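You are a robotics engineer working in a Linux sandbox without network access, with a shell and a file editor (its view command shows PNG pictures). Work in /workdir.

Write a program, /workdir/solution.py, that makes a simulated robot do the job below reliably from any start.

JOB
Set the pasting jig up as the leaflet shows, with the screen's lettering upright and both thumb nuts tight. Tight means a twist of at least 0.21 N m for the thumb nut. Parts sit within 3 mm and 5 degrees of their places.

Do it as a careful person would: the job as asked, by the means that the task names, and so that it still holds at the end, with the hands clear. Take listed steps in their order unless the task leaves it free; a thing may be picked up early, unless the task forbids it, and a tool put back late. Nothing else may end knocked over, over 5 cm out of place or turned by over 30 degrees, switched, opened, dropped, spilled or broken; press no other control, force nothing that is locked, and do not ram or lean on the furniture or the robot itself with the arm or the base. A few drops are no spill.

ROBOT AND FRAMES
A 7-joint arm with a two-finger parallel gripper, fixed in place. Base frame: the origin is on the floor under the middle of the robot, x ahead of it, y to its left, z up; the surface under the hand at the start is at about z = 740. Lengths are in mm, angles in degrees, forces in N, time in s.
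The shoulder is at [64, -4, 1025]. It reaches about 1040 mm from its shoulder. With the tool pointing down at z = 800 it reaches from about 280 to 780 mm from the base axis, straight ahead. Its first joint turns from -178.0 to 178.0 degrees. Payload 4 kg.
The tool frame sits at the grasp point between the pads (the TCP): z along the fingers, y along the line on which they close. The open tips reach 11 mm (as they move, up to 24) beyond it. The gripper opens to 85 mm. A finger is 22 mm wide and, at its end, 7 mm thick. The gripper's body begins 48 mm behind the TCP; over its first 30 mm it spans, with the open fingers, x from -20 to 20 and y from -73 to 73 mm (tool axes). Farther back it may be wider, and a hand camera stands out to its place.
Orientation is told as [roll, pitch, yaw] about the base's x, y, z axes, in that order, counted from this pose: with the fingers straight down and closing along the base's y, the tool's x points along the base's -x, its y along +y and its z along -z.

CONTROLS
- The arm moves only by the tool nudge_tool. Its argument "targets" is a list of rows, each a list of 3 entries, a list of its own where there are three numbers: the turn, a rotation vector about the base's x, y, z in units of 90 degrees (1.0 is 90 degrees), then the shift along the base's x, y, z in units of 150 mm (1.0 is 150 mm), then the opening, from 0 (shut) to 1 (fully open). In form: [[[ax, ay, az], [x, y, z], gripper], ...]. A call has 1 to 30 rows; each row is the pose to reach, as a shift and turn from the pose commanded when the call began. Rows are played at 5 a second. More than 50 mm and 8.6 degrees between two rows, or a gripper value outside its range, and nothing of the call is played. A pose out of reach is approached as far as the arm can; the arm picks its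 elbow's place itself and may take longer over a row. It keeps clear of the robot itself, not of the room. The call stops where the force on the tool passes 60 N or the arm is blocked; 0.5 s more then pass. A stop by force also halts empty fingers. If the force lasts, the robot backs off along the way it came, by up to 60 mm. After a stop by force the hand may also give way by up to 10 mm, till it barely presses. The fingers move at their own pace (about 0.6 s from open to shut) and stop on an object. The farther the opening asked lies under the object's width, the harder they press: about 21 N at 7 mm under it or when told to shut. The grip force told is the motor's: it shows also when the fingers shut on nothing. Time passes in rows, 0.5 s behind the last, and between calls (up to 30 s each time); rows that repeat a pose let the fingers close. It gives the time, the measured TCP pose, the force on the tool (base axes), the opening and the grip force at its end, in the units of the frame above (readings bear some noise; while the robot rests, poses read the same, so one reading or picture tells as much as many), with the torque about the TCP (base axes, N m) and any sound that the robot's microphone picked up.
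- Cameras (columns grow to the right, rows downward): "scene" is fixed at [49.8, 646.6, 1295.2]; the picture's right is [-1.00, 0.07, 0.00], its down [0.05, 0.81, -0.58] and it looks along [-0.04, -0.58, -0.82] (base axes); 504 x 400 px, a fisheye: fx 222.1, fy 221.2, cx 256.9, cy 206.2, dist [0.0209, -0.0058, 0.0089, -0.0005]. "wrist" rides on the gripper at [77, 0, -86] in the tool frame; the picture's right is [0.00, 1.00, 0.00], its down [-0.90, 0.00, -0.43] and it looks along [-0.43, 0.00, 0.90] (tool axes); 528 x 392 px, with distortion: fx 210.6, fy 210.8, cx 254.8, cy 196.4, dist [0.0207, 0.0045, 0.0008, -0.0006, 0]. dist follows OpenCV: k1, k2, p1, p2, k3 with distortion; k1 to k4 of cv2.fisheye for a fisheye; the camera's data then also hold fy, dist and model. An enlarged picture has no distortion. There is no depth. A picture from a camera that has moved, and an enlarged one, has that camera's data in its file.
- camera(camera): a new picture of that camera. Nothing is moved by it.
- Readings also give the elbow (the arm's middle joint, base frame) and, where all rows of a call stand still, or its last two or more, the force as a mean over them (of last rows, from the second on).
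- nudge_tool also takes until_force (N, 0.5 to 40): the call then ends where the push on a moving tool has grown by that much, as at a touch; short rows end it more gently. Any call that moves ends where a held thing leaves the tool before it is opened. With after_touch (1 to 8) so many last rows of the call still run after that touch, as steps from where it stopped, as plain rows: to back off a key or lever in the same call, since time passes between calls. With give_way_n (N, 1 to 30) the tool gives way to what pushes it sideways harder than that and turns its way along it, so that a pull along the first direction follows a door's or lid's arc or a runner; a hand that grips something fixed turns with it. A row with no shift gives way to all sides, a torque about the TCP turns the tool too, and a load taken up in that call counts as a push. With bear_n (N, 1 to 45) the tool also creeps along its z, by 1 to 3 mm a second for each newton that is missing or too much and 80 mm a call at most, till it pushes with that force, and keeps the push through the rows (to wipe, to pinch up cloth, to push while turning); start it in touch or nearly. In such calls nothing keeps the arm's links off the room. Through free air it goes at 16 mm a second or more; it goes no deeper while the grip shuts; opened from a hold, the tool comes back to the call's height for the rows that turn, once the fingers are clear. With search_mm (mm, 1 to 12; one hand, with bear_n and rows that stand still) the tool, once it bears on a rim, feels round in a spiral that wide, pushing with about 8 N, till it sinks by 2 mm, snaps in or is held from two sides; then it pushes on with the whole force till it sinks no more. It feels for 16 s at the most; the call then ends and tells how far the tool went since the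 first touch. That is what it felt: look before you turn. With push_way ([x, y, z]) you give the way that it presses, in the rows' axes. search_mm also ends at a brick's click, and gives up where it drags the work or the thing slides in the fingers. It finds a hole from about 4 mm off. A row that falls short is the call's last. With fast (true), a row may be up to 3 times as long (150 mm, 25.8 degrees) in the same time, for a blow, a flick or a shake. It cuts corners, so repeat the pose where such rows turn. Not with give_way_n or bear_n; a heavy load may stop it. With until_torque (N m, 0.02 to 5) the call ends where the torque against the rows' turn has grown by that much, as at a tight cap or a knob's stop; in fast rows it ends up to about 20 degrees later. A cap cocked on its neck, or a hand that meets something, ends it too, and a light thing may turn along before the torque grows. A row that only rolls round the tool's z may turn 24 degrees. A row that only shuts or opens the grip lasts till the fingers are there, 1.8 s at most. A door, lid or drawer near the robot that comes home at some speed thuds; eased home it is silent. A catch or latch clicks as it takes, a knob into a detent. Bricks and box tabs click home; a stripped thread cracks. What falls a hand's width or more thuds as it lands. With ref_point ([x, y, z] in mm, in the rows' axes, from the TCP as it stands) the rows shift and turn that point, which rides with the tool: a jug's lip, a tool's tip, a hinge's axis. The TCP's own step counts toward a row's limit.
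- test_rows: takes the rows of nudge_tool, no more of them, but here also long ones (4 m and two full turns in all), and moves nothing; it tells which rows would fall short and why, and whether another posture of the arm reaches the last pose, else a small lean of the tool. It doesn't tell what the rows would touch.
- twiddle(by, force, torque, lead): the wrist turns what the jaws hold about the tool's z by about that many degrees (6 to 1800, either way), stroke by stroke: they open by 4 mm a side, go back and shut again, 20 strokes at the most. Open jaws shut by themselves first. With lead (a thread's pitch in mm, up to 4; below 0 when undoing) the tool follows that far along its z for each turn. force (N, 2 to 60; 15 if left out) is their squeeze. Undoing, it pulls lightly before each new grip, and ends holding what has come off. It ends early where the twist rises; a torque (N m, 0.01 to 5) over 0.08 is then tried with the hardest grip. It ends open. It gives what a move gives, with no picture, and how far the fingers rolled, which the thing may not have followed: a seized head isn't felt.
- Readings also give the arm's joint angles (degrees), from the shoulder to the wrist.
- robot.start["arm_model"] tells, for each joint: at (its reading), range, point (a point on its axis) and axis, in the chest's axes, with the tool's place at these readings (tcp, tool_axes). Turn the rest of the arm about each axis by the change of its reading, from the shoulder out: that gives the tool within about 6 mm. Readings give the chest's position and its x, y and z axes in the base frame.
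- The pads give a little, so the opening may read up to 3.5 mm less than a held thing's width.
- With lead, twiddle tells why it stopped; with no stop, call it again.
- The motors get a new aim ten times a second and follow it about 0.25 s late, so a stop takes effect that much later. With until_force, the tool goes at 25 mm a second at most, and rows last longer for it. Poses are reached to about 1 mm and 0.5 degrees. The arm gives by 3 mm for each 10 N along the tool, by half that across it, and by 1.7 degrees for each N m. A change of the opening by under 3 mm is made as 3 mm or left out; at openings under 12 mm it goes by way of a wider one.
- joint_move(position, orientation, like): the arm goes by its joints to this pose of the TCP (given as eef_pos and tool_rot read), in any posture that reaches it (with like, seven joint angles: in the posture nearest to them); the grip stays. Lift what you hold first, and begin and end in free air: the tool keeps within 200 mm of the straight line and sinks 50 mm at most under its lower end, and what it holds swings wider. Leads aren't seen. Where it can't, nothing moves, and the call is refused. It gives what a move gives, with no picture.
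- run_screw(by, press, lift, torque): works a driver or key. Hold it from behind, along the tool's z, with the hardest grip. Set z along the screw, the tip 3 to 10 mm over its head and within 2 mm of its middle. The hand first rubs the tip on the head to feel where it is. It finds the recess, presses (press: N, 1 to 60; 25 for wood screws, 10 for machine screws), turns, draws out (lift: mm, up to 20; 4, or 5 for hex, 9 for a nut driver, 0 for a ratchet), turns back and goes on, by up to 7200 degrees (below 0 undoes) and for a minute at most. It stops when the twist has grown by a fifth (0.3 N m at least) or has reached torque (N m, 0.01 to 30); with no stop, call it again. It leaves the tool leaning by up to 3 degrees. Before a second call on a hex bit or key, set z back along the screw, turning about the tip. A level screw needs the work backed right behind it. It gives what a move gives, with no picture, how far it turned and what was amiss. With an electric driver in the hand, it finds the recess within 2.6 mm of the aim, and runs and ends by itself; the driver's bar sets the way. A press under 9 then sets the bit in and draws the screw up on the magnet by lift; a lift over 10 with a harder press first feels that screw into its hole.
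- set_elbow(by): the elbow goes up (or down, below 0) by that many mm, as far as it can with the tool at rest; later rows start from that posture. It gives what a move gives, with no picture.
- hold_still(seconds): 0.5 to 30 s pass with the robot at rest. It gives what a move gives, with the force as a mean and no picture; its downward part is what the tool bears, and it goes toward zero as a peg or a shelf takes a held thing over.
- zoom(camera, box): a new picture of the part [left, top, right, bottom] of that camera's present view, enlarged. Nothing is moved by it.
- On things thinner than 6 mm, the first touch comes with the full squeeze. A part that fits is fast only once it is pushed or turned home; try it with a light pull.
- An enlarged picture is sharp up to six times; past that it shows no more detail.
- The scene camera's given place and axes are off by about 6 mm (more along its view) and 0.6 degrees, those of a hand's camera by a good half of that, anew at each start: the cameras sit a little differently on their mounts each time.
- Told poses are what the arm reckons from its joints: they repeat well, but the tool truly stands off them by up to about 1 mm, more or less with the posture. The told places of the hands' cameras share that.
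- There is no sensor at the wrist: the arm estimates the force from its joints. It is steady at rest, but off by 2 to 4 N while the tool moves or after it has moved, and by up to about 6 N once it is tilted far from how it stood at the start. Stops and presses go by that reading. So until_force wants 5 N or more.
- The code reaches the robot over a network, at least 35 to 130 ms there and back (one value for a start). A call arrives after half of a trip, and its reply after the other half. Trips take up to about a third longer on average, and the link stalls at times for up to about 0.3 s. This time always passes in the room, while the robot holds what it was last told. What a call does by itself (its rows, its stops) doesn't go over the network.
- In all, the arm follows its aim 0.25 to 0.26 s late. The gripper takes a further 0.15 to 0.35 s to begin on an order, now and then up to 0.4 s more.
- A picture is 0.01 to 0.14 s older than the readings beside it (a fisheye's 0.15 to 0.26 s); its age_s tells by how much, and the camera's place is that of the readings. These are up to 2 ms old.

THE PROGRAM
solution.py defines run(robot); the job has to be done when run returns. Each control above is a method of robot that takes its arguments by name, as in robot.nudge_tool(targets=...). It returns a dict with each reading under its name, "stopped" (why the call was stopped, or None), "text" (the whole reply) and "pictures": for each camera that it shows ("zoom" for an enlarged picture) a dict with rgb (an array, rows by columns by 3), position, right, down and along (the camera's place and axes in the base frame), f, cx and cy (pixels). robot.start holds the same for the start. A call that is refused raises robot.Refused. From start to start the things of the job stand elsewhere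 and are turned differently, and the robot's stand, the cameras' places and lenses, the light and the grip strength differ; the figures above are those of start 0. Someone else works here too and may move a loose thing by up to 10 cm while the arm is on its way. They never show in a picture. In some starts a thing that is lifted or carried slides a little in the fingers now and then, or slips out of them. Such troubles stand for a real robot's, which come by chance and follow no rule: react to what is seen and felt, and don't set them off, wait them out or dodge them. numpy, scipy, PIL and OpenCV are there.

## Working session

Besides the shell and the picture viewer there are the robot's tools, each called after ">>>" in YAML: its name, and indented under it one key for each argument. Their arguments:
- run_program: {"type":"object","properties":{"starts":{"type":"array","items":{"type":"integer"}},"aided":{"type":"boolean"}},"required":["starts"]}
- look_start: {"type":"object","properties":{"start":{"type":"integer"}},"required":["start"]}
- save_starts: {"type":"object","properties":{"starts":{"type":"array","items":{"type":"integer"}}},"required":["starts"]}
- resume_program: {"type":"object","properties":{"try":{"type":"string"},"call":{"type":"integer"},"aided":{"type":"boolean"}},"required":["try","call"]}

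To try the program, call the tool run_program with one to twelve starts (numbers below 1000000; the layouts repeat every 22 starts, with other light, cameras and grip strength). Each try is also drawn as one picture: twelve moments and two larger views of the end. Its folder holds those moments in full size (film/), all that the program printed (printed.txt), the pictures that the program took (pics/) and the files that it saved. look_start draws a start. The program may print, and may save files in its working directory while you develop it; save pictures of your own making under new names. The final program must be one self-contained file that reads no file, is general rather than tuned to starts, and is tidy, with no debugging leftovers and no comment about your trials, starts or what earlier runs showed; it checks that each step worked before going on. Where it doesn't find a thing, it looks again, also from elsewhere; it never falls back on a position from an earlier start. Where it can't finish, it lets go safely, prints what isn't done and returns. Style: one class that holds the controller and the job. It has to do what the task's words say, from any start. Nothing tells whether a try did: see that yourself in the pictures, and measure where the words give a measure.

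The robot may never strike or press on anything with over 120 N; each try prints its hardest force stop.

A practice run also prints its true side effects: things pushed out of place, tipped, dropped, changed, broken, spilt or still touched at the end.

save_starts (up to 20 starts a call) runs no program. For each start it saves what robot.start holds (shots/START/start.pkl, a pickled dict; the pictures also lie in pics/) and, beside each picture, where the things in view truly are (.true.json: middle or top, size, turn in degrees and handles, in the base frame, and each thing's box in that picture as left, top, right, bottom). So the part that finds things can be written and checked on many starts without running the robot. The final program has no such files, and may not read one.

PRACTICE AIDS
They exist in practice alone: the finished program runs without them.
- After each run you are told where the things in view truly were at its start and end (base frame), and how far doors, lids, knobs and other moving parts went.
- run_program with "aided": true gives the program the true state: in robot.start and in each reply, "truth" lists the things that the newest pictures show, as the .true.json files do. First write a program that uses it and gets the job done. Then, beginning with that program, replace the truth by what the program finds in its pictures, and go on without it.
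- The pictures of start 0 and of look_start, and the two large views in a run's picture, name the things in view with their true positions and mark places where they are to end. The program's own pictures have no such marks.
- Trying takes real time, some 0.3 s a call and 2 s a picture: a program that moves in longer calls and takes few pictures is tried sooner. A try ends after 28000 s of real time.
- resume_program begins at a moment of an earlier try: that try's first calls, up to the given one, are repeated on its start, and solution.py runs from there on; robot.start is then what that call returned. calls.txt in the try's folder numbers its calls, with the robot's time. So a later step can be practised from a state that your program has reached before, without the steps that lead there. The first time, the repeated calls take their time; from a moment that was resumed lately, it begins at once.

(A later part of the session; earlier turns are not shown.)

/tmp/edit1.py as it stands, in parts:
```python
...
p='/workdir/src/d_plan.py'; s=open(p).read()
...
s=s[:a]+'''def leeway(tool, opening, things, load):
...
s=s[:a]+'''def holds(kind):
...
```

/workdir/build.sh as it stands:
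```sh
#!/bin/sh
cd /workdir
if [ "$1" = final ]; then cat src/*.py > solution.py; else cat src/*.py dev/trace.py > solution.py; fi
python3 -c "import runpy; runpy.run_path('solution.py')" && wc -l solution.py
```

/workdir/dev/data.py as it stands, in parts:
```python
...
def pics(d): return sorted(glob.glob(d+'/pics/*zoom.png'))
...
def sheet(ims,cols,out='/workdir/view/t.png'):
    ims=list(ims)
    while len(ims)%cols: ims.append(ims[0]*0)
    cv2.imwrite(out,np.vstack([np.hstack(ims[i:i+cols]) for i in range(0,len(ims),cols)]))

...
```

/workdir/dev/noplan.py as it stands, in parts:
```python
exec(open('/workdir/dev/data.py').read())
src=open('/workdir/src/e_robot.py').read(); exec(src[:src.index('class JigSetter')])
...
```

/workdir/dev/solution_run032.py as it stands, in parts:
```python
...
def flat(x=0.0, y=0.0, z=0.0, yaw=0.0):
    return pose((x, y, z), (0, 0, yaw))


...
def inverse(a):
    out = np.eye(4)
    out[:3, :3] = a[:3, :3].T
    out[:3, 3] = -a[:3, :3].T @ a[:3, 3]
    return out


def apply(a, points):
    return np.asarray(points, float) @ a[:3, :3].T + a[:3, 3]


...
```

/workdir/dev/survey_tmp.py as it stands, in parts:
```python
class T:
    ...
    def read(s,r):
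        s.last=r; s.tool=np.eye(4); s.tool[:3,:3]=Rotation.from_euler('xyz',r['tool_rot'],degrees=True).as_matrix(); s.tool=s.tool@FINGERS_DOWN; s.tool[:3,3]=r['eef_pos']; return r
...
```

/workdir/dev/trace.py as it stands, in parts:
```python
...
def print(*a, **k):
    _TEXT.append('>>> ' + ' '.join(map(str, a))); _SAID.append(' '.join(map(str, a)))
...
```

>>> run_program:
  starts: [310,305,302,299,283,261]
  aided: true

```text
start 310: the program ran to its end; ended at 427 s after 234 calls; force stops 0; side effects: none; picture: runs/034_start310/film.png
truly, at the start (base frame, mm): pasting jig middle [655.0, 195.0, 777.0], turned -90.0 degrees; small chalkboard middle [483.0, 359.0, 750.0], turned 88.0 degrees; framed screen middle [507.0, -61.0, 754.0], turned -179.0 degrees; toe clamp middle [480.0, 116.0, 761.0], turned -122.0 degrees; stop peg middle [590.0, 425.0, 765.0], turned 29.0 degrees; toe clamp middle [671.0, 466.0, 761.0], turned 73.0 degrees; stop peg middle [495.0, 210.0, 765.0], turned 118.0 degrees; orange squeegee middle [684.0, -18.0, 773.0], turned -86.0 degrees; thumb nut middle [749.0, -52.0, 748.0], turned -8.0 degrees; thumb nut middle [610.0, 21.0, 748.0], turned -101.0 degrees
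truly, at the end (base frame, mm): pasting jig middle [655.0, 195.0, 777.0], turned -90.0 degrees; small chalkboard middle [667.0, 195.0, 770.0], turned 90.0 degrees; framed screen middle [668.0, 195.0, 778.0], turned -90.0 degrees; toe clamp middle [668.0, 108.0, 781.0], turned 90.0 degrees; stop peg middle [590.0, 425.0, 765.0], turned 29.0 degrees; toe clamp middle [667.0, 282.0, 781.0], turned -90.0 degrees; stop peg middle [495.0, 210.0, 765.0], turned 118.0 degrees; orange squeegee middle [684.0, -18.0, 773.0], turned -86.0 degrees; thumb nut middle [749.0, -52.0, 748.0], turned -8.0 degrees; thumb nut middle [610.0, 21.0, 748.0], turned -101.0 degrees; squeegee holder middle [684.0, -18.0, 749.0], turned -86.0 degrees; leaflet middle [882.0, 303.0, 873.0], turned -96.0 degrees
the chalkboard slipped out of the fingers
real 444 cpu 81 GOOD (1.0, 0, 'screen') (0.0, 0, 'chalkboard')

start 305: the program ran to its end; ended at 359 s after 202 calls; force stops 0; side effects: none; picture: runs/034_start305/film.png
truly, at the start (base frame, mm): pasting jig middle [605.0, 145.0, 777.0], turned -90.0 degrees; small chalkboard middle [414.0, 320.0, 750.0], turned -86.0 degrees; framed screen middle [444.0, -47.0, 754.0], turned 88.0 degrees; toe clamp middle [530.0, 412.0, 761.0], turned 26.0 degrees; stop peg middle [683.0, 363.0, 765.0], turned 140.0 degrees; toe clamp middle [602.0, 439.0, 761.0], turned 125.0 degrees; stop peg middle [719.0, 427.0, 765.0], turned -120.0 degrees; orange squeegee middle [651.0, -63.0, 773.0], turned -73.0 degrees; thumb nut middle [544.0, -108.0, 748.0], turned 24.0 degrees
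truly, at the end (base frame, mm): pasting jig middle [602.0, 143.0, 777.0], turned -92.0 degrees; small chalkboard middle [614.0, 143.0, 770.0], turned -92.0 degrees; framed screen middle [615.0, 143.0, 778.0], turned -92.0 degrees; toe clamp middle [611.0, 56.0, 781.0], turned 89.0 degrees; stop peg middle [683.0, 363.0, 765.0], turned 140.0 degrees; toe clamp middle [617.0, 230.0, 781.0], turned -92.0 degrees; stop peg middle [719.0, 427.0, 765.0], turned -120.0 degrees; orange squeegee middle [651.0, -63.0, 773.0], turned -73.0 degrees; thumb nut middle [719.0, -130.0, 748.0], turned -103.0 degrees; thumb nut middle [544.0, -108.0, 748.0], turned 24.0 degrees; squeegee holder middle [651.0, -63.0, 749.0], turned -73.0 degrees; leaflet middle [864.0, 120.0, 873.0], turned -86.0 degrees

real 373 cpu 36 GOOD (1.1, 0, 'screen') (0.5, 1, 'right toe clamp')

start 302: the program ran to its end; ended at 324 s after 199 calls; force stops 0; side effects: none; picture: runs/034_start302/film.png
truly, at the start (base frame, mm): pasting jig middle [455.0, 505.0, 777.0], turned 0.0 degrees; small chalkboard middle [314.0, 335.0, 750.0], turned -3.0 degrees; framed screen middle [587.0, 319.0, 754.0], turned -12.0 degrees; toe clamp middle [235.0, 741.0, 761.0], turned 66.0 degrees; stop peg middle [117.0, 397.0, 765.0], turned 70.0 degrees; toe clamp middle [174.0, 410.0, 761.0], turned -15.0 degrees; stop peg middle [219.0, 541.0, 765.0], turned 21.0 degrees; orange squeegee middle [672.0, 482.0, 773.0], turned -1.0 degrees; thumb nut middle [440.0, 298.0, 748.0], turned -59.0 degrees; thumb nut middle [656.0, 555.0, 748.0], turned 153.0 degrees
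truly, at the end (base frame, mm): pasting jig middle [455.0, 505.0, 777.0], turned 0.0 degrees; small chalkboard middle [456.0, 517.0, 770.0], turned 0.0 degrees; framed screen middle [456.0, 516.0, 778.0], turned 0.0 degrees; toe clamp middle [367.0, 517.0, 781.0], turned 0.0 degrees; stop peg middle [117.0, 397.0, 765.0], turned 70.0 degrees; toe clamp middle [543.0, 517.0, 781.0], turned 180.0 degrees; stop peg middle [219.0, 541.0, 765.0], turned 21.0 degrees; orange squeegee middle [672.0, 482.0, 773.0], turned -1.0 degrees; thumb nut middle [440.0, 298.0, 748.0], turned -59.0 degrees; thumb nut middle [656.0, 555.0, 748.0], turned 153.0 degrees; squeegee holder middle [672.0, 482.0, 749.0], turned -1.0 degrees; leaflet middle [508.0, 790.0, 873.0], turned 3.0 degrees

real 332 cpu 34 GOOD (1.4, 0, 'screen') (1.0, 0, 'chalkboard')

start 299: the program ran to its end; ended at 225 s after 142 calls; force stops 0; side effects: none; picture: runs/034_start299/film.png
truly, at the start (base frame, mm): pasting jig middle [322.0, 555.0, 777.0], turned -179.0 degrees; small chalkboard middle [220.0, 355.0, 750.0], turned 176.0 degrees; framed screen middle [477.0, 375.0, 754.0], turned 22.0 degrees; toe clamp middle [111.0, 501.0, 761.0], turned -122.0 degrees; stop peg middle [18.0, 654.0, 765.0], turned 119.0 degrees; toe clamp middle [92.0, 751.0, 761.0], turned 47.0 degrees; stop peg middle [31.0, 470.0, 765.0], turned 30.0 degrees; orange squeegee middle [523.0, 622.0, 773.0], turned 1.0 degrees; thumb nut middle [613.0, 479.0, 748.0], turned 93.0 degrees; thumb nut middle [506.0, 557.0, 748.0], turned 170.0 degrees
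truly, at the end (base frame, mm): pasting jig middle [322.0, 555.0, 777.0], turned -179.0 degrees; small chalkboard middle [322.0, 543.0, 770.0], turned -179.0 degrees; framed screen middle [322.0, 543.0, 778.0], turned -179.0 degrees; toe clamp middle [235.0, 542.0, 781.0], turned 1.0 degrees; stop peg middle [18.0, 654.0, 765.0], turned 119.0 degrees; toe clamp middle [410.0, 544.0, 781.0], turned -179.0 degrees; stop peg middle [31.0, 470.0, 765.0], turned 30.0 degrees; orange squeegee middle [523.0, 622.0, 773.0], turned 1.0 degrees; thumb nut middle [613.0, 479.0, 748.0], turned 93.0 degrees; thumb nut middle [506.0, 557.0, 748.0], turned 170.0 degrees; leaflet middle [439.0, 780.0, 873.0], turned 2.0 degrees; squeegee holder middle [523.0, 622.0, 749.0], turned 1.0 degrees
the screen is not where it was
real 261 cpu 30 GOOD (0.9, 0, 'left toe clamp') (0.2, 0, 'chalkboard')

start 283: the program ran to its end; ended at 341 s after 205 calls; force stops 0; side effects: none; picture: runs/034_start283/film.png
truly, at the start (base frame, mm): pasting jig middle [605.0, 145.0, 777.0], turned -90.0 degrees; small chalkboard middle [414.0, 320.0, 750.0], turned -86.0 degrees; framed screen middle [444.0, -47.0, 754.0], turned 88.0 degrees; toe clamp middle [530.0, 413.0, 761.0], turned 26.0 degrees; stop peg middle [683.0, 363.0, 765.0], turned 140.0 degrees; toe clamp middle [602.0, 439.0, 761.0], turned 126.0 degrees; stop peg middle [719.0, 427.0, 765.0], turned -120.0 degrees; orange squeegee middle [651.0, -62.0, 773.0], turned -73.0 degrees; thumb nut middle [719.0, -130.0, 748.0], turned -103.0 degrees; thumb nut middle [544.0, -108.0, 748.0], turned 24.0 degrees; squeegee holder middle [651.0, -62.0, 749.0], turned -73.0 degrees
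truly, at the end (base frame, mm): pasting jig middle [605.0, 145.0, 777.0], turned -90.0 degrees; small chalkboard middle [617.0, 145.0, 770.0], turned -90.0 degrees; framed screen middle [618.0, 145.0, 778.0], turned -90.0 degrees; toe clamp middle [616.0, 58.0, 781.0], turned 90.0 degrees; stop peg middle [683.0, 363.0, 765.0], turned 140.0 degrees; toe clamp middle [616.0, 232.0, 781.0], turned -90.0 degrees; stop peg middle [719.0, 427.0, 765.0], turned -120.0 degrees; orange squeegee middle [651.0, -62.0, 773.0], turned -73.0 degrees; thumb nut middle [719.0, -130.0, 748.0], turned -103.0 degrees; thumb nut middle [544.0, -108.0, 748.0], turned 24.0 degrees; squeegee holder middle [651.0, -62.0, 749.0], turned -73.0 degrees; leaflet middle [864.0, 121.0, 873.0], turned -86.0 degrees

real 353 cpu 37 GOOD (1.0, 0, 'screen') (0.0, 0, 'chalkboard')

start 261: the program ran to its end; ended at 240 s after 145 calls; force stops 0; side effects: none; picture: runs/034_start261/film.png
truly, at the start (base frame, mm): pasting jig middle [605.0, 145.0, 777.0], turned -90.0 degrees; small chalkboard middle [414.0, 320.0, 750.0], turned -86.0 degrees; framed screen middle [444.0, -47.0, 754.0], turned 88.0 degrees; toe clamp middle [530.0, 413.0, 761.0], turned 26.0 degrees; stop peg middle [683.0, 363.0, 765.0], turned 140.0 degrees; toe clamp middle [602.0, 439.0, 761.0], turned 126.0 degrees; stop peg middle [719.0, 427.0, 765.0], turned -120.0 degrees; orange squeegee middle [651.0, -62.0, 773.0], turned -73.0 degrees; thumb nut middle [719.0, -130.0, 748.0], turned -103.0 degrees; thumb nut middle [544.0, -108.0, 748.0], turned 24.0 degrees; squeegee holder middle [651.0, -62.0, 749.0], turned -73.0 degrees
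truly, at the end (base frame, mm): pasting jig middle [605.0, 145.0, 777.0], turned -90.0 degrees; small chalkboard middle [617.0, 145.0, 770.0], turned -90.0 degrees; framed screen middle [618.0, 145.0, 778.0], turned -90.0 degrees; toe clamp middle [617.0, 58.0, 781.0], turned 90.0 degrees; stop peg middle [683.0, 363.0, 765.0], turned 140.0 degrees; toe clamp middle [617.0, 233.0, 781.0], turned -90.0 degrees; stop peg middle [719.0, 427.0, 765.0], turned -120.0 degrees; orange squeegee middle [651.0, -62.0, 773.0], turned -73.0 degrees; thumb nut middle [719.0, -130.0, 748.0], turned -103.0 degrees; thumb nut middle [544.0, -108.0, 748.0], turned 24.0 degrees; squeegee holder middle [651.0, -62.0, 749.0], turned -73.0 degrees; leaflet middle [864.0, 121.0, 873.0], turned -86.0 degrees
setup: the clamp is not where it was
real 265 cpu 35 GOOD (1.0, 0, 'screen') (0.0, 0, 'chalkboard')
```

```bash
cd /workdir && ./build.sh final && for d in runs/034_*; do echo == $d; grep "FAR\|SETUP\|PLAN.*clamp\|put down\|>>>" $d/trace.txt | cut -c1-150; done
```

```text
1671 solution.py
== runs/034_start261
[ 31   48] FAR (32, 0, -28.7) [667.33 472.58 748.93] 769.531631649881
>>> setup: the clamp is not where it was
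[ 89  156] PLAN right toe clamp direct cost 3 w 22 tilt 0 roll -17/85 tilt2 0
[114  195] PLAN left toe clamp direct cost 10 w 22 tilt 0 roll -93/66 tilt2 0
== runs/034_start283
[ 30   47] FAR (32, 0, -28.7) [668.73 473.34 748.93] 771.1003315472238
[ 46   98]  put down
[ 63  130]  put down
[ 63  130] SETUP DONE
[117  208] PLAN right toe clamp direct cost 3 w 22 tilt 0 roll -16/86 tilt2 0
[143  249] PLAN left toe clamp STAGED cost 64 w 22 tilt 17 roll 0/-81 tilt2 65
[165  285]  put down
[166  285] PLAN left toe clamp direct cost 12 w 22 tilt 0 roll -43/-114 tilt2 0
== runs/034_start299
[ 29   44] FAR (-1, 0, 0) [ 84.66 818.78 751.9 ] 819.1483929302949
[ 29   44] NO SETUP
>>> the screen is not where it was
[ 87  144] PLAN right toe clamp direct cost 9 w 22 tilt 0 roll -25/107 tilt2 0
[112  180] PLAN left toe clamp direct cost 40 w 22 tilt 10 roll 135/-52 tilt2 10
== runs/034_start302
[ 31   52] FAR (32, 0, -28.7) [196.1  797.58 748.93] 809.1101258230384
[ 54  110]  put down
[ 70  136]  put down
[ 70  136] SETUP DONE
[122  213] PLAN right toe clamp direct cost 13 w 22 tilt 10 roll 96/-49 tilt2 10
[157  264] PLAN left toe clamp direct cost 84 w 22 tilt 27 roll -0/-92 tilt2 75
== runs/034_start305
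[ 30   51] FAR (32, 0, -28.7) [668.4  473.64 748.93] 771.0279632783486
[ 48  101]  put down
[ 65  133]  put down
[ 65  133] SETUP DONE
[120  212] PLAN right toe clamp direct cost 3 w 22 tilt 0 roll -17/85 tilt2 0
[145  267] PLAN left toe clamp STAGED cost 65 w 22 tilt 17 roll 0/-82 tilt2 65
[166  304]  put down
[167  304] PLAN left toe clamp direct cost 12 w 22 tilt 0 roll -43/-115 tilt2 0
== runs/034_start310
[ 30   49] FAR (32, 0, -28.7) [688.62 529.36 748.93] 821.8217072878706
[ 55  111]  put down
[ 74  138]  put down
[ 74  138] SETUP DONE
>>> the chalkboard slipped out of the fingers
[148  288] PLAN right toe clamp direct cost 6 w 22 tilt 0 roll 41/-99 tilt2 0
[176  328] PLAN left toe clamp STAGED cost 85 w 22 tilt 27 roll -0/-75 tilt2 75
[199  370]  put down
[200  370] PLAN left toe clamp direct cost 13 w 22 tilt 0 roll -41/-116 tilt2 0
```

>>> run_program:
  starts: [313,314,315,316,317,318,319,320,321,322,323,324]

```text
start 313: the program ran to its end; ended at 964 s after 431 calls; force stops 0; side effects: none; picture: runs/035_start313/film.png
truly, at the start (base frame, mm): pasting jig middle [355.0, 605.0, 777.0], turned 0.0 degrees; small chalkboard middle [234.0, 421.0, 750.0], turned 2.0 degrees; framed screen middle [423.0, 415.0, 754.0], turned -22.0 degrees; stop peg middle [145.0, 524.0, 765.0], turned 107.0 degrees; toe clamp middle [97.0, 437.0, 761.0], turned -135.0 degrees; stop peg middle [107.0, 590.0, 765.0], turned -28.0 degrees; orange squeegee middle [606.0, 614.0, 773.0], turned 20.0 degrees; thumb nut middle [606.0, 398.0, 748.0], turned -79.0 degrees; thumb nut middle [567.0, 518.0, 748.0], turned -8.0 degrees
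truly, at the end (base frame, mm): pasting jig middle [349.0, 586.0, 777.0], turned -8.0 degrees; small chalkboard middle [350.0, 598.0, 770.0], turned -8.0 degrees; framed screen middle [351.0, 598.0, 778.0], turned -8.0 degrees; toe clamp middle [265.0, 610.0, 781.0], turned -8.0 degrees; stop peg middle [386.0, 526.0, 771.0], turned 107.0 degrees; toe clamp middle [437.0, 587.0, 781.0], turned 171.0 degrees; stop peg middle [297.0, 538.0, 771.0], turned -39.0 degrees; orange squeegee middle [339.0, 515.0, 774.0], turned 172.0 degrees; thumb nut middle [451.0, 584.0, 810.0], turned -114.0 degrees; thumb nut middle [250.0, 611.0, 810.0], turned 67.0 degrees; squeegee holder middle [606.0, 614.0, 749.0], turned 20.0 degrees; leaflet middle [278.0, 888.0, 873.0], turned 4.0 degrees
the squeegee does not sit in its place

start 314: the program ran to its end; ended at 972 s after 433 calls; force stops 0; side effects: none; picture: runs/035_start314/film.png
truly, at the start (base frame, mm): pasting jig middle [405.0, 605.0, 777.0], turned 0.0 degrees; small chalkboard middle [290.0, 431.0, 750.0], turned -2.0 degrees; framed screen middle [590.0, 429.0, 754.0], turned 92.0 degrees; toe clamp middle [71.0, 567.0, 761.0], turned -91.0 degrees; stop peg middle [151.0, 593.0, 765.0], turned -46.0 degrees; toe clamp middle [221.0, 561.0, 761.0], turned -44.0 degrees; stop peg middle [234.0, 631.0, 765.0], turned -134.0 degrees; orange squeegee middle [649.0, 685.0, 773.0], turned 0.0 degrees; thumb nut middle [689.0, 564.0, 748.0], turned 16.0 degrees; thumb nut middle [443.0, 419.0, 748.0], turned -162.0 degrees
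truly, at the end (base frame, mm): pasting jig middle [388.0, 570.0, 777.0], turned -15.0 degrees; small chalkboard middle [391.0, 581.0, 770.0], turned -15.0 degrees; framed screen middle [391.0, 582.0, 778.0], turned -15.0 degrees; toe clamp middle [474.0, 557.0, 781.0], turned 165.0 degrees; stop peg middle [330.0, 529.0, 771.0], turned -58.0 degrees; toe clamp middle [307.0, 605.0, 781.0], turned -15.0 degrees; stop peg middle [417.0, 505.0, 771.0], turned -144.0 degrees; orange squeegee middle [369.0, 498.0, 774.0], turned -15.0 degrees; thumb nut middle [293.0, 608.0, 810.0], turned -12.0 degrees; thumb nut middle [489.0, 554.0, 810.0], turned 173.0 degrees; leaflet middle [388.0, 849.0, 873.0], turned 6.0 degrees; squeegee holder middle [649.0, 685.0, 749.0], turned 0.0 degrees
the squeegee does not sit in its place

start 315: the program ran to its end; ended at 879 s after 398 calls; force stops 0; side effects: none; picture: runs/035_start315/film.png
truly, at the start (base frame, mm): pasting jig middle [355.0, 555.0, 777.0], turned 0.0 degrees; small chalkboard middle [211.0, 391.0, 750.0], turned -1.0 degrees; framed screen middle [567.0, 359.0, 754.0], turned -164.0 degrees; toe clamp middle [427.0, 399.0, 761.0], turned 3.0 degrees; stop peg middle [57.0, 585.0, 765.0], turned -168.0 degrees; toe clamp middle [24.0, 508.0, 761.0], turned 80.0 degrees; stop peg middle [171.0, 596.0, 765.0], turned -162.0 degrees; orange squeegee middle [600.0, 629.0, 773.0], turned 32.0 degrees; thumb nut middle [343.0, 334.0, 748.0], turned -147.0 degrees; thumb nut middle [597.0, 525.0, 748.0], turned -73.0 degrees; spacer strip middle [-290.0, 565.0, 756.0], turned 0.0 degrees; spacer strip middle [-290.0, 604.0, 756.0], turned 0.0 degrees; spacer strip middle [-290.0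, 643.0, 756.0], turned 0.0 degrees; strip rest middle [-290.0, 643.0, 746.0], turned 0.0 degrees; spacer strip middle [-290.0, 682.0, 756.0], turned 0.0 degrees; spacer strip middle [-290.0, 721.0, 756.0], turned 0.0 degrees
truly, at the end (base frame, mm): pasting jig middle [355.0, 555.0, 777.0], turned 0.0 degrees; small chalkboard middle [355.0, 567.0, 770.0], turned 0.0 degrees; framed screen middle [355.0, 568.0, 778.0], turned 0.0 degrees; toe clamp middle [268.0, 568.0, 781.0], turned 0.0 degrees; stop peg middle [310.0, 501.0, 771.0], turned -166.0 degrees; toe clamp middle [442.0, 567.0, 781.0], turned 180.0 degrees; stop peg middle [400.0, 501.0, 771.0], turned -154.0 degrees; orange squeegee middle [354.0, 483.0, 774.0], turned 0.0 degrees; thumb nut middle [457.0, 567.0, 810.0], turned 151.0 degrees; thumb nut middle [254.0, 567.0, 810.0], turned -112.0 degrees; leaflet middle [278.0, 774.0, 873.0], turned -2.0 degrees; squeegee holder middle [600.0, 629.0, 749.0], turned 32.0 degrees

start 316: the program ran to its end; ended at 940 s after 427 calls; force stops 0; side effects: none; picture: runs/035_start316/film.png
truly, at the start (base frame, mm): pasting jig middle [305.0, 605.0, 777.0], turned 0.0 degrees; small chalkboard middle [119.0, 410.0, 750.0], turned -175.0 degrees; framed screen middle [387.0, 411.0, 754.0], turned -138.0 degrees; toe clamp middle [-7.0, 658.0, 761.0], turned -90.0 degrees; stop peg middle [114.0, 567.0, 765.0], turned 8.0 degrees; toe clamp middle [71.0, 676.0, 761.0], turned -14.0 degrees; stop peg middle [138.0, 661.0, 765.0], turned -18.0 degrees; orange squeegee middle [516.0, 593.0, 773.0], turned 14.0 degrees; thumb nut middle [562.0, 410.0, 748.0], turned 87.0 degrees; thumb nut middle [525.0, 514.0, 748.0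], turned -174.0 degrees
truly, at the end (base frame, mm): pasting jig middle [305.0, 602.0, 777.0], turned 0.0 degrees; small chalkboard middle [305.0, 613.0, 770.0], turned 179.0 degrees; framed screen middle [305.0, 613.0, 778.0], turned -1.0 degrees; toe clamp middle [392.0, 613.0, 781.0], turned -180.0 degrees; stop peg middle [260.0, 548.0, 771.0], turned 11.0 degrees; toe clamp middle [217.0, 614.0, 781.0], turned 0.0 degrees; stop peg middle [350.0, 547.0, 771.0], turned -13.0 degrees; orange squeegee middle [305.0, 530.0, 774.0], turned 0.0 degrees; thumb nut middle [407.0, 613.0, 810.0], turned 76.0 degrees; thumb nut middle [204.0, 614.0, 810.0], turned 141.0 degrees; squeegee holder middle [516.0, 593.0, 749.0], turned 14.0 degrees; leaflet middle [321.0, 888.0, 873.0], turned 5.0 degrees
the peg slipped out of the fingers

start 317: the program ran to its end; ended at 929 s after 412 calls; force stops 0; side effects: none; picture: runs/035_start317/film.png
truly, at the start (base frame, mm): pasting jig middle [367.0, 523.0, 777.0], turned -178.0 degrees; small chalkboard middle [352.0, 308.0, 750.0], turned -15.0 degrees; framed screen middle [578.0, 344.0, 754.0], turned -96.0 degrees; toe clamp middle [174.0, 375.0, 761.0], turned -55.0 degrees; stop peg middle [57.0, 554.0, 765.0], turned -87.0 degrees; toe clamp middle [146.0, 471.0, 761.0], turned 109.0 degrees; stop peg middle [162.0, 567.0, 765.0], turned 91.0 degrees; orange squeegee middle [653.0, 579.0, 773.0], turned -19.0 degrees; thumb nut middle [688.0, 280.0, 748.0], turned 151.0 degrees; thumb nut middle [586.0, 492.0, 748.0], turned -76.0 degrees
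truly, at the end (base frame, mm): pasting jig middle [367.0, 523.0, 777.0], turned -177.0 degrees; small chalkboard middle [367.0, 511.0, 770.0], turned 3.0 degrees; framed screen middle [368.0, 512.0, 778.0], turned -178.0 degrees; toe clamp middle [455.0, 515.0, 781.0], turned -177.0 degrees; stop peg middle [409.0, 579.0, 771.0], turned 145.0 degrees; toe clamp middle [280.0, 508.0, 781.0], turned 2.0 degrees; stop peg middle [319.0, 575.0, 771.0], turned 47.0 degrees; orange squeegee middle [364.0, 595.0, 774.0], turned 3.0 degrees; thumb nut middle [266.0, 506.0, 810.0], turned 77.0 degrees; thumb nut middle [469.0, 515.0, 810.0], turned -105.0 degrees; leaflet middle [387.0, 768.0, 873.0], turned -10.0 degrees; squeegee holder middle [654.0, 579.0, 749.0], turned -19.0 degrees
the squeegee does not sit in its place

start 318: the program ran to its end; ended at 888 s after 373 calls; force stops 0; side effects: none; picture: runs/035_start318/film.png
truly, at the start (base frame, mm): pasting jig middle [355.0, 555.0, 777.0], turned 0.0 degrees; small chalkboard middle [220.0, 368.0, 750.0], turned 8.0 degrees; framed screen middle [448.0, 373.0, 754.0], turned -157.0 degrees; toe clamp middle [13.0, 704.0, 761.0], turned 1.0 degrees; stop peg middle [194.0, 603.0, 765.0], turned 142.0 degrees; toe clamp middle [86.0, 570.0, 761.0], turned 76.0 degrees; stop peg middle [29.0, 527.0, 765.0], turned 138.0 degrees; orange squeegee middle [555.0, 517.0, 773.0], turned 0.0 degrees; thumb nut middle [634.0, 574.0, 748.0], turned -51.0 degrees; thumb nut middle [589.0, 426.0, 748.0], turned -42.0 degrees; squeegee holder middle [555.0, 517.0, 749.0], turned 0.0 degrees
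truly, at the end (base frame, mm): pasting jig middle [355.0, 555.0, 777.0], turned 0.0 degrees; small chalkboard middle [355.0, 568.0, 770.0], turned 0.0 degrees; framed screen middle [355.0, 567.0, 778.0], turned 0.0 degrees; toe clamp middle [268.0, 567.0, 781.0], turned 0.0 degrees; stop peg middle [400.0, 501.0, 771.0], turned 142.0 degrees; toe clamp middle [441.0, 567.0, 781.0], turned 180.0 degrees; stop peg middle [310.0, 501.0, 771.0], turned 135.0 degrees; orange squeegee middle [355.0, 484.0, 774.0], turned 0.0 degrees; thumb nut middle [253.0, 567.0, 810.0], turned -106.0 degrees; thumb nut middle [456.0, 567.0, 810.0], turned -108.0 degrees; squeegee holder middle [555.0, 517.0, 749.0], turned 0.0 degrees; leaflet middle [415.0, 820.0, 873.0], turned -10.0 degrees

start 319: the program ran to its end; ended at 861 s after 374 calls; force stops 0; side effects: none; picture: runs/035_start319/film.png
truly, at the start (base frame, mm): pasting jig middle [405.0, 505.0, 777.0], turned 0.0 degrees; small chalkboard middle [280.0, 324.0, 750.0], turned 3.0 degrees; framed screen middle [579.0, 327.0, 754.0], turned -7.0 degrees; toe clamp middle [114.0, 335.0, 761.0], turned -112.0 degrees; stop peg middle [240.0, 506.0, 765.0], turned 129.0 degrees; toe clamp middle [335.0, 629.0, 761.0], turned -160.0 degrees; stop peg middle [180.0, 716.0, 765.0], turned -11.0 degrees; orange squeegee middle [620.0, 520.0, 773.0], turned 11.0 degrees; thumb nut middle [599.0, 445.0, 748.0], turned 153.0 degrees; thumb nut middle [457.0, 287.0, 748.0], turned -21.0 degrees
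truly, at the end (base frame, mm): pasting jig middle [406.0, 505.0, 777.0], turned 0.0 degrees; small chalkboard middle [406.0, 517.0, 770.0], turned 0.0 degrees; framed screen middle [406.0, 517.0, 778.0], turned 0.0 degrees; toe clamp middle [494.0, 517.0, 781.0], turned 180.0 degrees; stop peg middle [451.0, 451.0, 771.0], turned 119.0 degrees; toe clamp middle [318.0, 516.0, 781.0], turned 0.0 degrees; stop peg middle [361.0, 451.0, 771.0], turned -2.0 degrees; orange squeegee middle [407.0, 433.0, 774.0], turned 0.0 degrees; thumb nut middle [304.0, 517.0, 810.0], turned 104.0 degrees; thumb nut middle [507.0, 517.0, 810.0], turned -71.0 degrees; squeegee holder middle [620.0, 520.0, 749.0], turned 11.0 degrees; leaflet middle [489.0, 784.0, 873.0], turned 0.0 degrees

start 320: the program ran to its end; ended at 876 s after 364 calls; force stops 0; side effects: none; picture: runs/035_start320/film.png
truly, at the start (base frame, mm): pasting jig middle [455.0, -405.0, 777.0], turned -90.0 degrees; small chalkboard middle [273.0, -314.0, 750.0], turned -94.0 degrees; framed screen middle [267.0, -606.0, 754.0], turned 112.0 degrees; toe clamp middle [408.0, -93.0, 761.0], turned -33.0 degrees; stop peg middle [523.0, -235.0, 765.0], turned 40.0 degrees; toe clamp middle [292.0, -135.0, 761.0], turned 85.0 degrees; stop peg middle [566.0, -231.0, 765.0], turned 56.0 degrees; orange squeegee middle [544.0, -658.0, 773.0], turned -72.0 degrees; thumb nut middle [571.0, -458.0, 748.0], turned 70.0 degrees; thumb nut middle [551.0, -572.0, 748.0], turned 124.0 degrees
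truly, at the end (base frame, mm): pasting jig middle [456.0, -404.0, 777.0], turned -90.0 degrees; small chalkboard middle [467.0, -405.0, 770.0], turned -90.0 degrees; framed screen middle [468.0, -406.0, 778.0], turned -90.0 degrees; toe clamp middle [467.0, -317.0, 781.0], turned -90.0 degrees; stop peg middle [402.0, -450.0, 771.0], turned -55.0 degrees; toe clamp middle [468.0, -492.0, 781.0], turned 90.0 degrees; stop peg middle [401.0, -359.0, 771.0], turned -34.0 degrees; orange squeegee middle [382.0, -405.0, 774.0], turned -90.0 degrees; thumb nut middle [468.0, -506.0, 810.0], turned -22.0 degrees; thumb nut middle [467.0, -303.0, 810.0], turned 93.0 degrees; leaflet middle [739.0, -358.0, 873.0], turned -79.0 degrees; squeegee holder middle [544.0, -658.0, 749.0], turned -72.0 degrees

start 321: the program ran to its end; ended at 1069 s after 503 calls; force stops 0; side effects: none; picture: runs/035_start321/film.png
truly, at the start (base frame, mm): pasting jig middle [322.0, 555.0, 777.0], turned -179.0 degrees; small chalkboard middle [220.0, 355.0, 750.0], turned 176.0 degrees; framed screen middle [477.0, 375.0, 754.0], turned 22.0 degrees; toe clamp middle [111.0, 501.0, 761.0], turned -122.0 degrees; stop peg middle [18.0, 654.0, 765.0], turned 119.0 degrees; toe clamp middle [92.0, 751.0, 761.0], turned 47.0 degrees; stop peg middle [31.0, 470.0, 765.0], turned 30.0 degrees; orange squeegee middle [523.0, 622.0, 773.0], turned 1.0 degrees; thumb nut middle [613.0, 479.0, 748.0], turned 93.0 degrees; thumb nut middle [506.0, 557.0, 748.0], turned 170.0 degrees
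truly, at the end (base frame, mm): pasting jig middle [322.0, 554.0, 777.0], turned -179.0 degrees; small chalkboard middle [322.0, 542.0, 770.0], turned -179.0 degrees; framed screen middle [322.0, 542.0, 778.0], turned -179.0 degrees; toe clamp middle [234.0, 541.0, 781.0], turned 1.0 degrees; stop peg middle [366.0, 609.0, 771.0], turned -26.0 degrees; toe clamp middle [410.0, 544.0, 781.0], turned -179.0 degrees; stop peg middle [276.0, 608.0, 771.0], turned -108.0 degrees; orange squeegee middle [320.0, 629.0, 774.0], turned 1.0 degrees; thumb nut middle [423.0, 544.0, 810.0], turned 79.0 degrees; thumb nut middle [220.0, 540.0, 810.0], turned -168.0 degrees; leaflet middle [439.0, 780.0, 873.0], turned 2.0 degrees; squeegee holder middle [523.0, 622.0, 749.0], turned 1.0 degrees
the peg slipped out of the fingers
the squeegee does not sit in its place
the squeegee does not sit in its place
the squeegee does not sit in its place
the squeegee does not sit in its place

start 322: the program ran to its end; ended at 885 s after 387 calls; force stops 0; side effects: none; picture: runs/035_start322/film.png
truly, at the start (base frame, mm): pasting jig middle [405.0, 505.0, 777.0], turned 0.0 degrees; small chalkboard middle [234.0, 324.0, 750.0], turned 8.0 degrees; framed screen middle [544.0, 344.0, 754.0], turned 7.0 degrees; toe clamp middle [167.0, 556.0, 761.0], turned -87.0 degrees; stop peg middle [233.0, 502.0, 765.0], turned -51.0 degrees; toe clamp middle [212.0, 456.0, 761.0], turned -166.0 degrees; stop peg middle [60.0, 570.0, 765.0], turned 167.0 degrees; orange squeegee middle [618.0, 578.0, 773.0], turned -2.0 degrees; thumb nut middle [625.0, 445.0, 748.0], turned -129.0 degrees; thumb nut middle [363.0, 373.0, 748.0], turned -174.0 degrees
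truly, at the end (base frame, mm): pasting jig middle [405.0, 506.0, 777.0], turned 0.0 degrees; small chalkboard middle [405.0, 518.0, 770.0], turned 0.0 degrees; framed screen middle [406.0, 519.0, 778.0], turned 0.0 degrees; toe clamp middle [493.0, 517.0, 781.0], turned -180.0 degrees; stop peg middle [450.0, 452.0, 771.0], turned -42.0 degrees; toe clamp middle [317.0, 518.0, 781.0], turned 0.0 degrees; stop peg middle [360.0, 451.0, 771.0], turned 161.0 degrees; orange squeegee middle [406.0, 431.0, 774.0], turned -180.0 degrees; thumb nut middle [303.0, 517.0, 810.0], turned -143.0 degrees; thumb nut middle [506.0, 518.0, 810.0], turned 147.0 degrees; squeegee holder middle [618.0, 578.0, 749.0], turned -2.0 degrees; leaflet middle [468.0, 786.0, 873.0], turned 11.0 degrees

start 323: the program ran to its end; ended at 889 s after 393 calls; force stops 0; side effects: none; picture: runs/035_start323/film.png
truly, at the start (base frame, mm): pasting jig middle [355.0, 555.0, 777.0], turned 0.0 degrees; small chalkboard middle [229.0, 370.0, 750.0], turned -2.0 degrees; framed screen middle [453.0, 371.0, 754.0], turned 5.0 degrees; toe clamp middle [1.0, 608.0, 761.0], turned 58.0 degrees; stop peg middle [120.0, 458.0, 765.0], turned -91.0 degrees; toe clamp middle [67.0, 509.0, 761.0], turned 76.0 degrees; stop peg middle [173.0, 640.0, 765.0], turned -164.0 degrees; orange squeegee middle [582.0, 695.0, 773.0], turned 38.0 degrees; thumb nut middle [575.0, 360.0, 748.0], turned -134.0 degrees; thumb nut middle [572.0, 433.0, 748.0], turned 8.0 degrees
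truly, at the end (base frame, mm): pasting jig middle [354.0, 554.0, 777.0], turned 0.0 degrees; small chalkboard middle [353.0, 567.0, 770.0], turned 0.0 degrees; framed screen middle [354.0, 567.0, 778.0], turned 0.0 degrees; toe clamp middle [441.0, 566.0, 781.0], turned -180.0 degrees; stop peg middle [399.0, 500.0, 771.0], turned -99.0 degrees; toe clamp middle [267.0, 565.0, 781.0], turned 0.0 degrees; stop peg middle [309.0, 499.0, 771.0], turned -169.0 degrees; orange squeegee middle [354.0, 481.0, 774.0], turned 0.0 degrees; thumb nut middle [455.0, 566.0, 810.0], turned -166.0 degrees; thumb nut middle [252.0, 566.0, 810.0], turned -44.0 degrees; leaflet middle [299.0, 837.0, 873.0], turned -3.0 degrees; squeegee holder middle [582.0, 695.0, 749.0], turned 38.0 degrees

start 324: the program ran to its end; ended at 943 s after 430 calls; force stops 0; side effects: none; picture: runs/035_start324/film.png
truly, at the start (base frame, mm): pasting jig middle [455.0, 505.0, 777.0], turned 0.0 degrees; small chalkboard middle [314.0, 335.0, 750.0], turned -3.0 degrees; framed screen middle [587.0, 319.0, 754.0], turned -12.0 degrees; toe clamp middle [235.0, 741.0, 761.0], turned 66.0 degrees; stop peg middle [117.0, 397.0, 765.0], turned 70.0 degrees; toe clamp middle [174.0, 410.0, 761.0], turned -15.0 degrees; stop peg middle [219.0, 541.0, 765.0], turned 21.0 degrees; orange squeegee middle [672.0, 482.0, 773.0], turned -1.0 degrees; thumb nut middle [440.0, 298.0, 748.0], turned -59.0 degrees; thumb nut middle [656.0, 555.0, 748.0], turned 153.0 degrees
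truly, at the end (base frame, mm): pasting jig middle [455.0, 495.0, 777.0], turned -4.0 degrees; small chalkboard middle [456.0, 507.0, 770.0], turned -4.0 degrees; framed screen middle [456.0, 508.0, 778.0], turned -4.0 degrees; toe clamp middle [369.0, 513.0, 781.0], turned -4.0 degrees; stop peg middle [496.0, 438.0, 771.0], turned 58.0 degrees; toe clamp middle [542.0, 500.0, 781.0], turned 179.0 degrees; stop peg middle [406.0, 444.0, 771.0], turned 13.0 degrees; orange squeegee middle [450.0, 424.0, 774.0], turned 176.0 degrees; thumb nut middle [557.0, 500.0, 810.0], turned -75.0 degrees; thumb nut middle [354.0, 514.0, 810.0], turned 111.0 degrees; squeegee holder middle [672.0, 482.0, 749.0], turned -1.0 degrees; leaflet middle [508.0, 790.0, 873.0], turned 3.0 degrees
the nut is not where it was
```

```bash
cd /workdir && cat > /tmp/chk.py <<'EOF'
exec(open('/workdir/dev/data.py').read())
R={313:[(349,586,-8),(350,598,-8),(351,598,-8),(265,610,-8),(437,587,171),(386,526),(297,538),(451,584),(250,611),(339,515,172)],
314:[(388,570,-15),(391,581,-15),(391,582,-15),(307,605,-15),(474,557,165),(417,505),(330,529),(489,554),(293,608),(369,498,-15)],
315:[(355,555,0),(355,567,0),(355,568,0),(268,568,0),(442,567,180),(400,501),(310,501),(457,567),(254,567),(354,483,0)],
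316:[(305,602,0),(305,613,179),(305,613,-1),(217,614,0),(392,613,-180),(350,547),(260,548),(407,613),(204,614),(305,530,0)],
317:[(367,523,-177),(367,511,3),(368,512,-178),(455,515,-177),(280,508,2),(319,575),(409,579),(266,506),(469,515),(364,595,3)],
318:[(355,555,0),(355,568,0),(355,567,0),(268,567,0),(441,567,180),(400,501),(310,501),(456,567),(253,567),(355,484,0)],
319:[(406,505,0),(406,517,0),(406,517,0),(318,516,0),(494,517,180),(451,451),(361,451),(507,517),(304,517),(407,433,0)],
320:[(456,-404,-90),(467,-405,-90),(468,-406,-90),(467,-317,-90),(468,-492,90),(402,-450),(401,-359),(468,-506),(467,-303),(382,-405,-90)],
321:[(322,554,-179),(322,542,-179),(322,542,-179),(410,544,-179),(234,541,1),(276,608),(366,609),(220,540),(423,544),(320,629,1)],
322:[(405,506,0),(405,518,0),(406,519,0),(317,518,0),(493,517,-180),(450,452),(360,451),(506,518),(303,517),(406,431,-180)],
323:[(354,554,0),(353,567,0),(354,567,0),(267,565,0),(441,566,-180),(399,500),(309,499),(455,566),(252,566),(354,481,0)],
324:[(455,495,-4),(456,507,-4),(456,508,-4),(369,513,-4),(542,500,179),(496,438),(406,444),(557,500),(354,514),(450,424,176)]}
S=[('board',0,12,0,180),('screen',0,12,0,360),('clampL',-87.1,12,0,360),('clampR',87.1,12,180,360),('peg',45.1,-54.3),('peg',-45.1,-54.3),('nut',101.65,12),('nut',-101.65,12),('squeegee',0,-73.15,0,180)]
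for n,(j,*P) in R.items():
    J=inverse(flat(j[0],j[1],0,j[2])); e=[(round(float(np.linalg.norm(apply(J,(*p[:2],0))[:2]-s[1:3])),1),s[0]) for p,s in zip(P,S)]
    a=[(abs((p[2]-j[2]-s[3]+s[4]/2)%s[4]-s[4]/2),s[0]) for p,s in zip(P,S) if len(s)>3]
    print(n,max(e),max(a))
ims=[]
for n in R:
    im=cv2.imread(pics('/workdir/runs/035_start%d'%n)[-2]); im=cv2.resize(im,(400,297)); im=cv2.convertScaleAbs(im,alpha=min(2.5,120/im.mean())); cv2.putText(im,str(n),(5,20),0,.7,(255,255,255),2); ims.append(im)
sheet(ims,4)
EOF
python3 /tmp/chk.py; grep -h -B7 "squeegee does not" runs/031_*/trace.txt runs/030_*/trace.txt | grep "SEATED\|inserted\|>>>" | cut -c1-120
```

```text
313 (1.4, 'squeegee') (1.0, 'clampR')
314 (2.4, 'clampR') (0.0, 'squeegee')
315 (1.5, 'squeegee') (0.0, 'squeegee')
316 (1.2, 'squeegee') (1.0, 'screen')
317 (1.7, 'clampR') (1.0, 'screen')
318 (2.2, 'squeegee') (0.0, 'squeegee')
319 (1.5, 'squeegee') (0.0, 'squeegee')
320 (2.0, 'screen') (0.0, 'squeegee')
321 (2.0, 'squeegee') (0.0, 'squeegee')
322 (2.1, 'squeegee') (0.0, 'squeegee')
323 (1.4, 'board') (0.0, 'squeegee')
324 (2.0, 'squeegee') (3.0, 'clampR')
[358  855]  inserted squeegee [0.29 0.41 0.78]
>>> the squeegee does not sit in its place
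[397  917]  inserted squeegee [0.24 0.06 0.46]
>>> the squeegee does not sit in its place
[347  843]  inserted squeegee [ 0.11 -1.13  0.84]
[353  849]  SEATED squeegee [-0.92  2.38  0.42] 2.8 1.00/0.80
>>> the squeegee does not sit in its place
[362  837]  inserted squeegee [0.69 0.54 0.53]
>>> the squeegee does not sit in its place
[464 1032]  inserted squeegee [ 0.18  0.38 -0.08]
>>> the squeegee does not sit in its place
```

View /workdir/view/t.png

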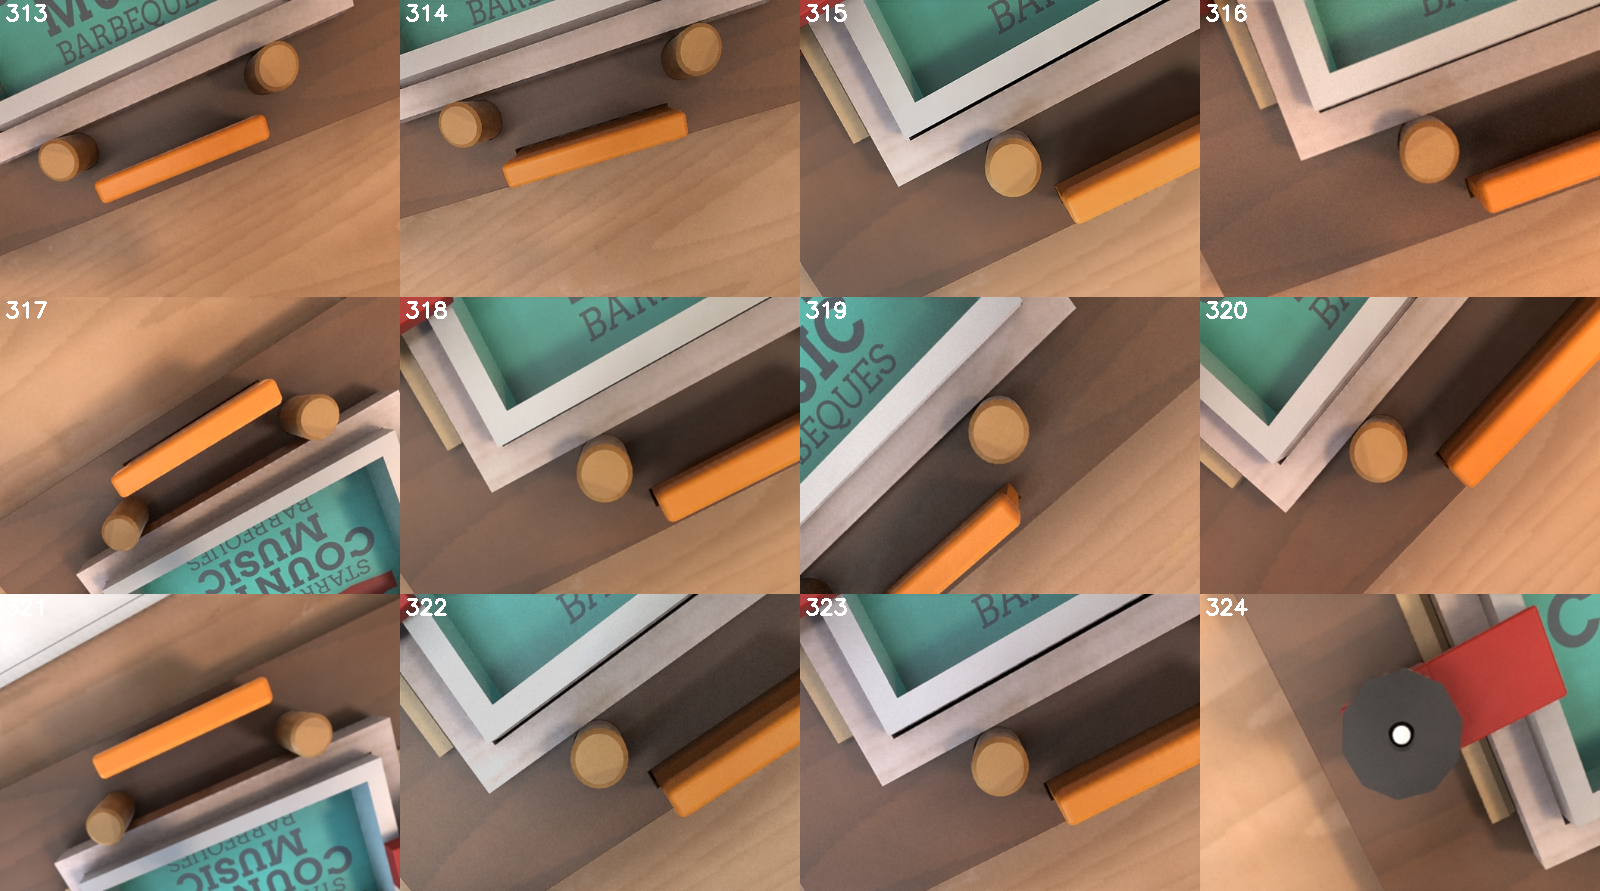

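View /workdir/runs/035_start314/film.png

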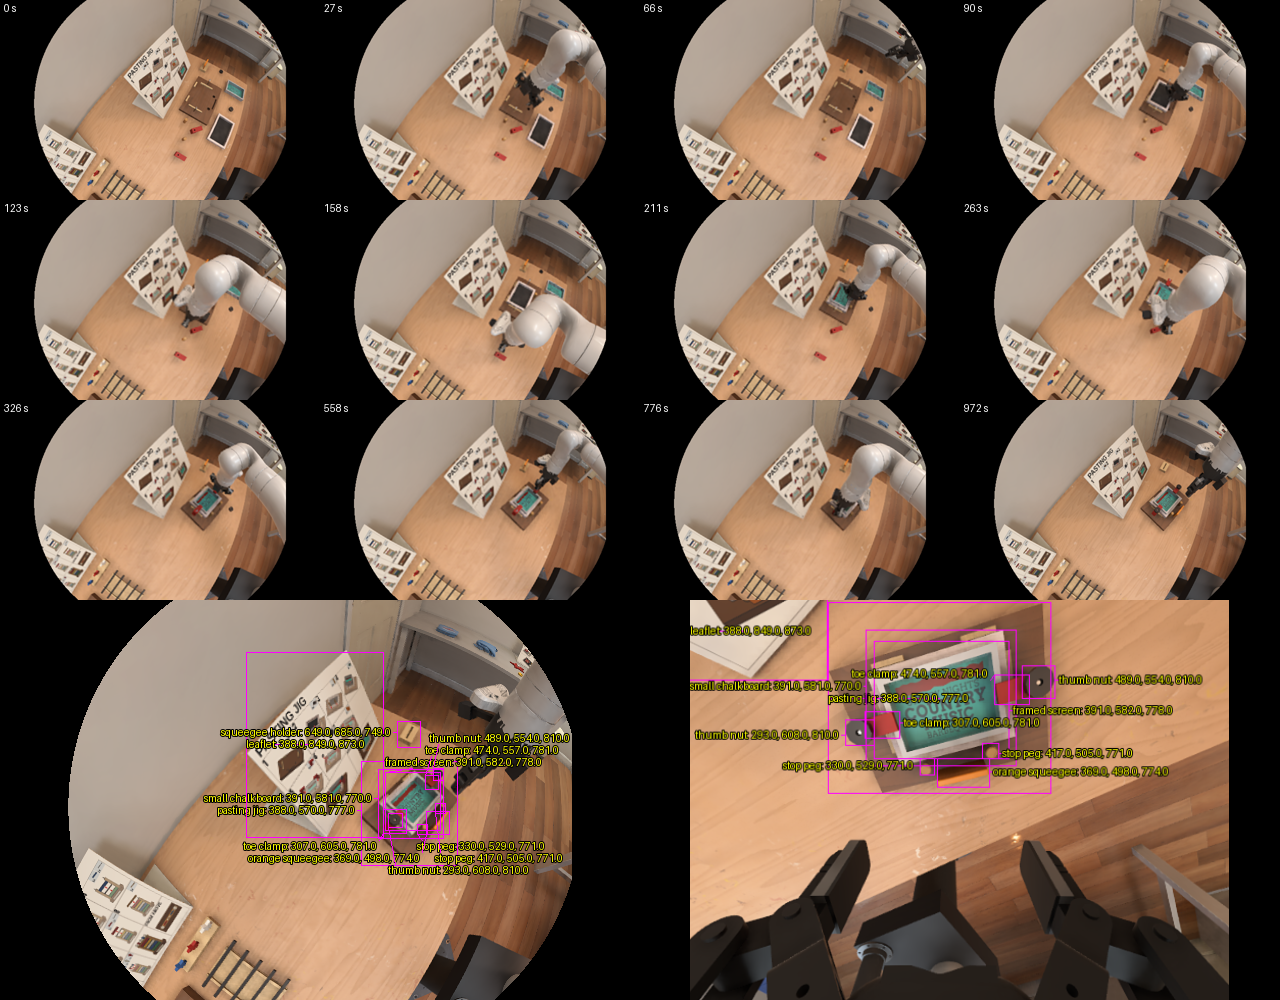

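```bash
cd /workdir && cmp solution.py runs/035_start324/solution.py && echo same; grep -c "^class " solution.py; grep -n "open(\|pickle\|truth\|imwrite\|print(" solution.py; grep -n "#" solution.py | cut -c1-130; cat runs/035_*/printed.txt | sort | uniq -c
```

```text
same
1
1639:            print(trouble)
1667:                print(f"not done: the {seat.name}")
23:# ---------------------------------------------------------------------------- geometry
90:# ---------------------------------------------------------------------------- the arm's build
162:# ---------------------------------------------------------------------------- solid models
296:# For each kind: the colour that gives it away and the height at which that shows, the turn after
297:# which it looks the same when upright, and the other sides on which it can come to lie.
310:# ---------------------------------------------------------------------------- pictures
312:# Redness, yellowness and brightness against the bench top: middle and spread.
744:# ---------------------------------------------------------------------------- planning
755:# A point that the pads must cover, the line on which they close, the width there, and a penalty.
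1027:# ---------------------------------------------------------------------------- the job
1029:# The leaflet's steps: the part, its pose on the jig, and the heights over that pose at which it
1030:# has to pass a rim or find a hole.
1063:    # ------------------------------------------------------------------------ what is where
1094:    # ------------------------------------------------------------------------ moving
1197:    # ------------------------------------------------------------------------ looking
1378:    # ------------------------------------------------------------------------ handling
1589:    # ------------------------------------------------------------------------ the steps
      1 the nut is not where it was
      2 the peg slipped out of the fingers
      7 the squeegee does not sit in its place
```

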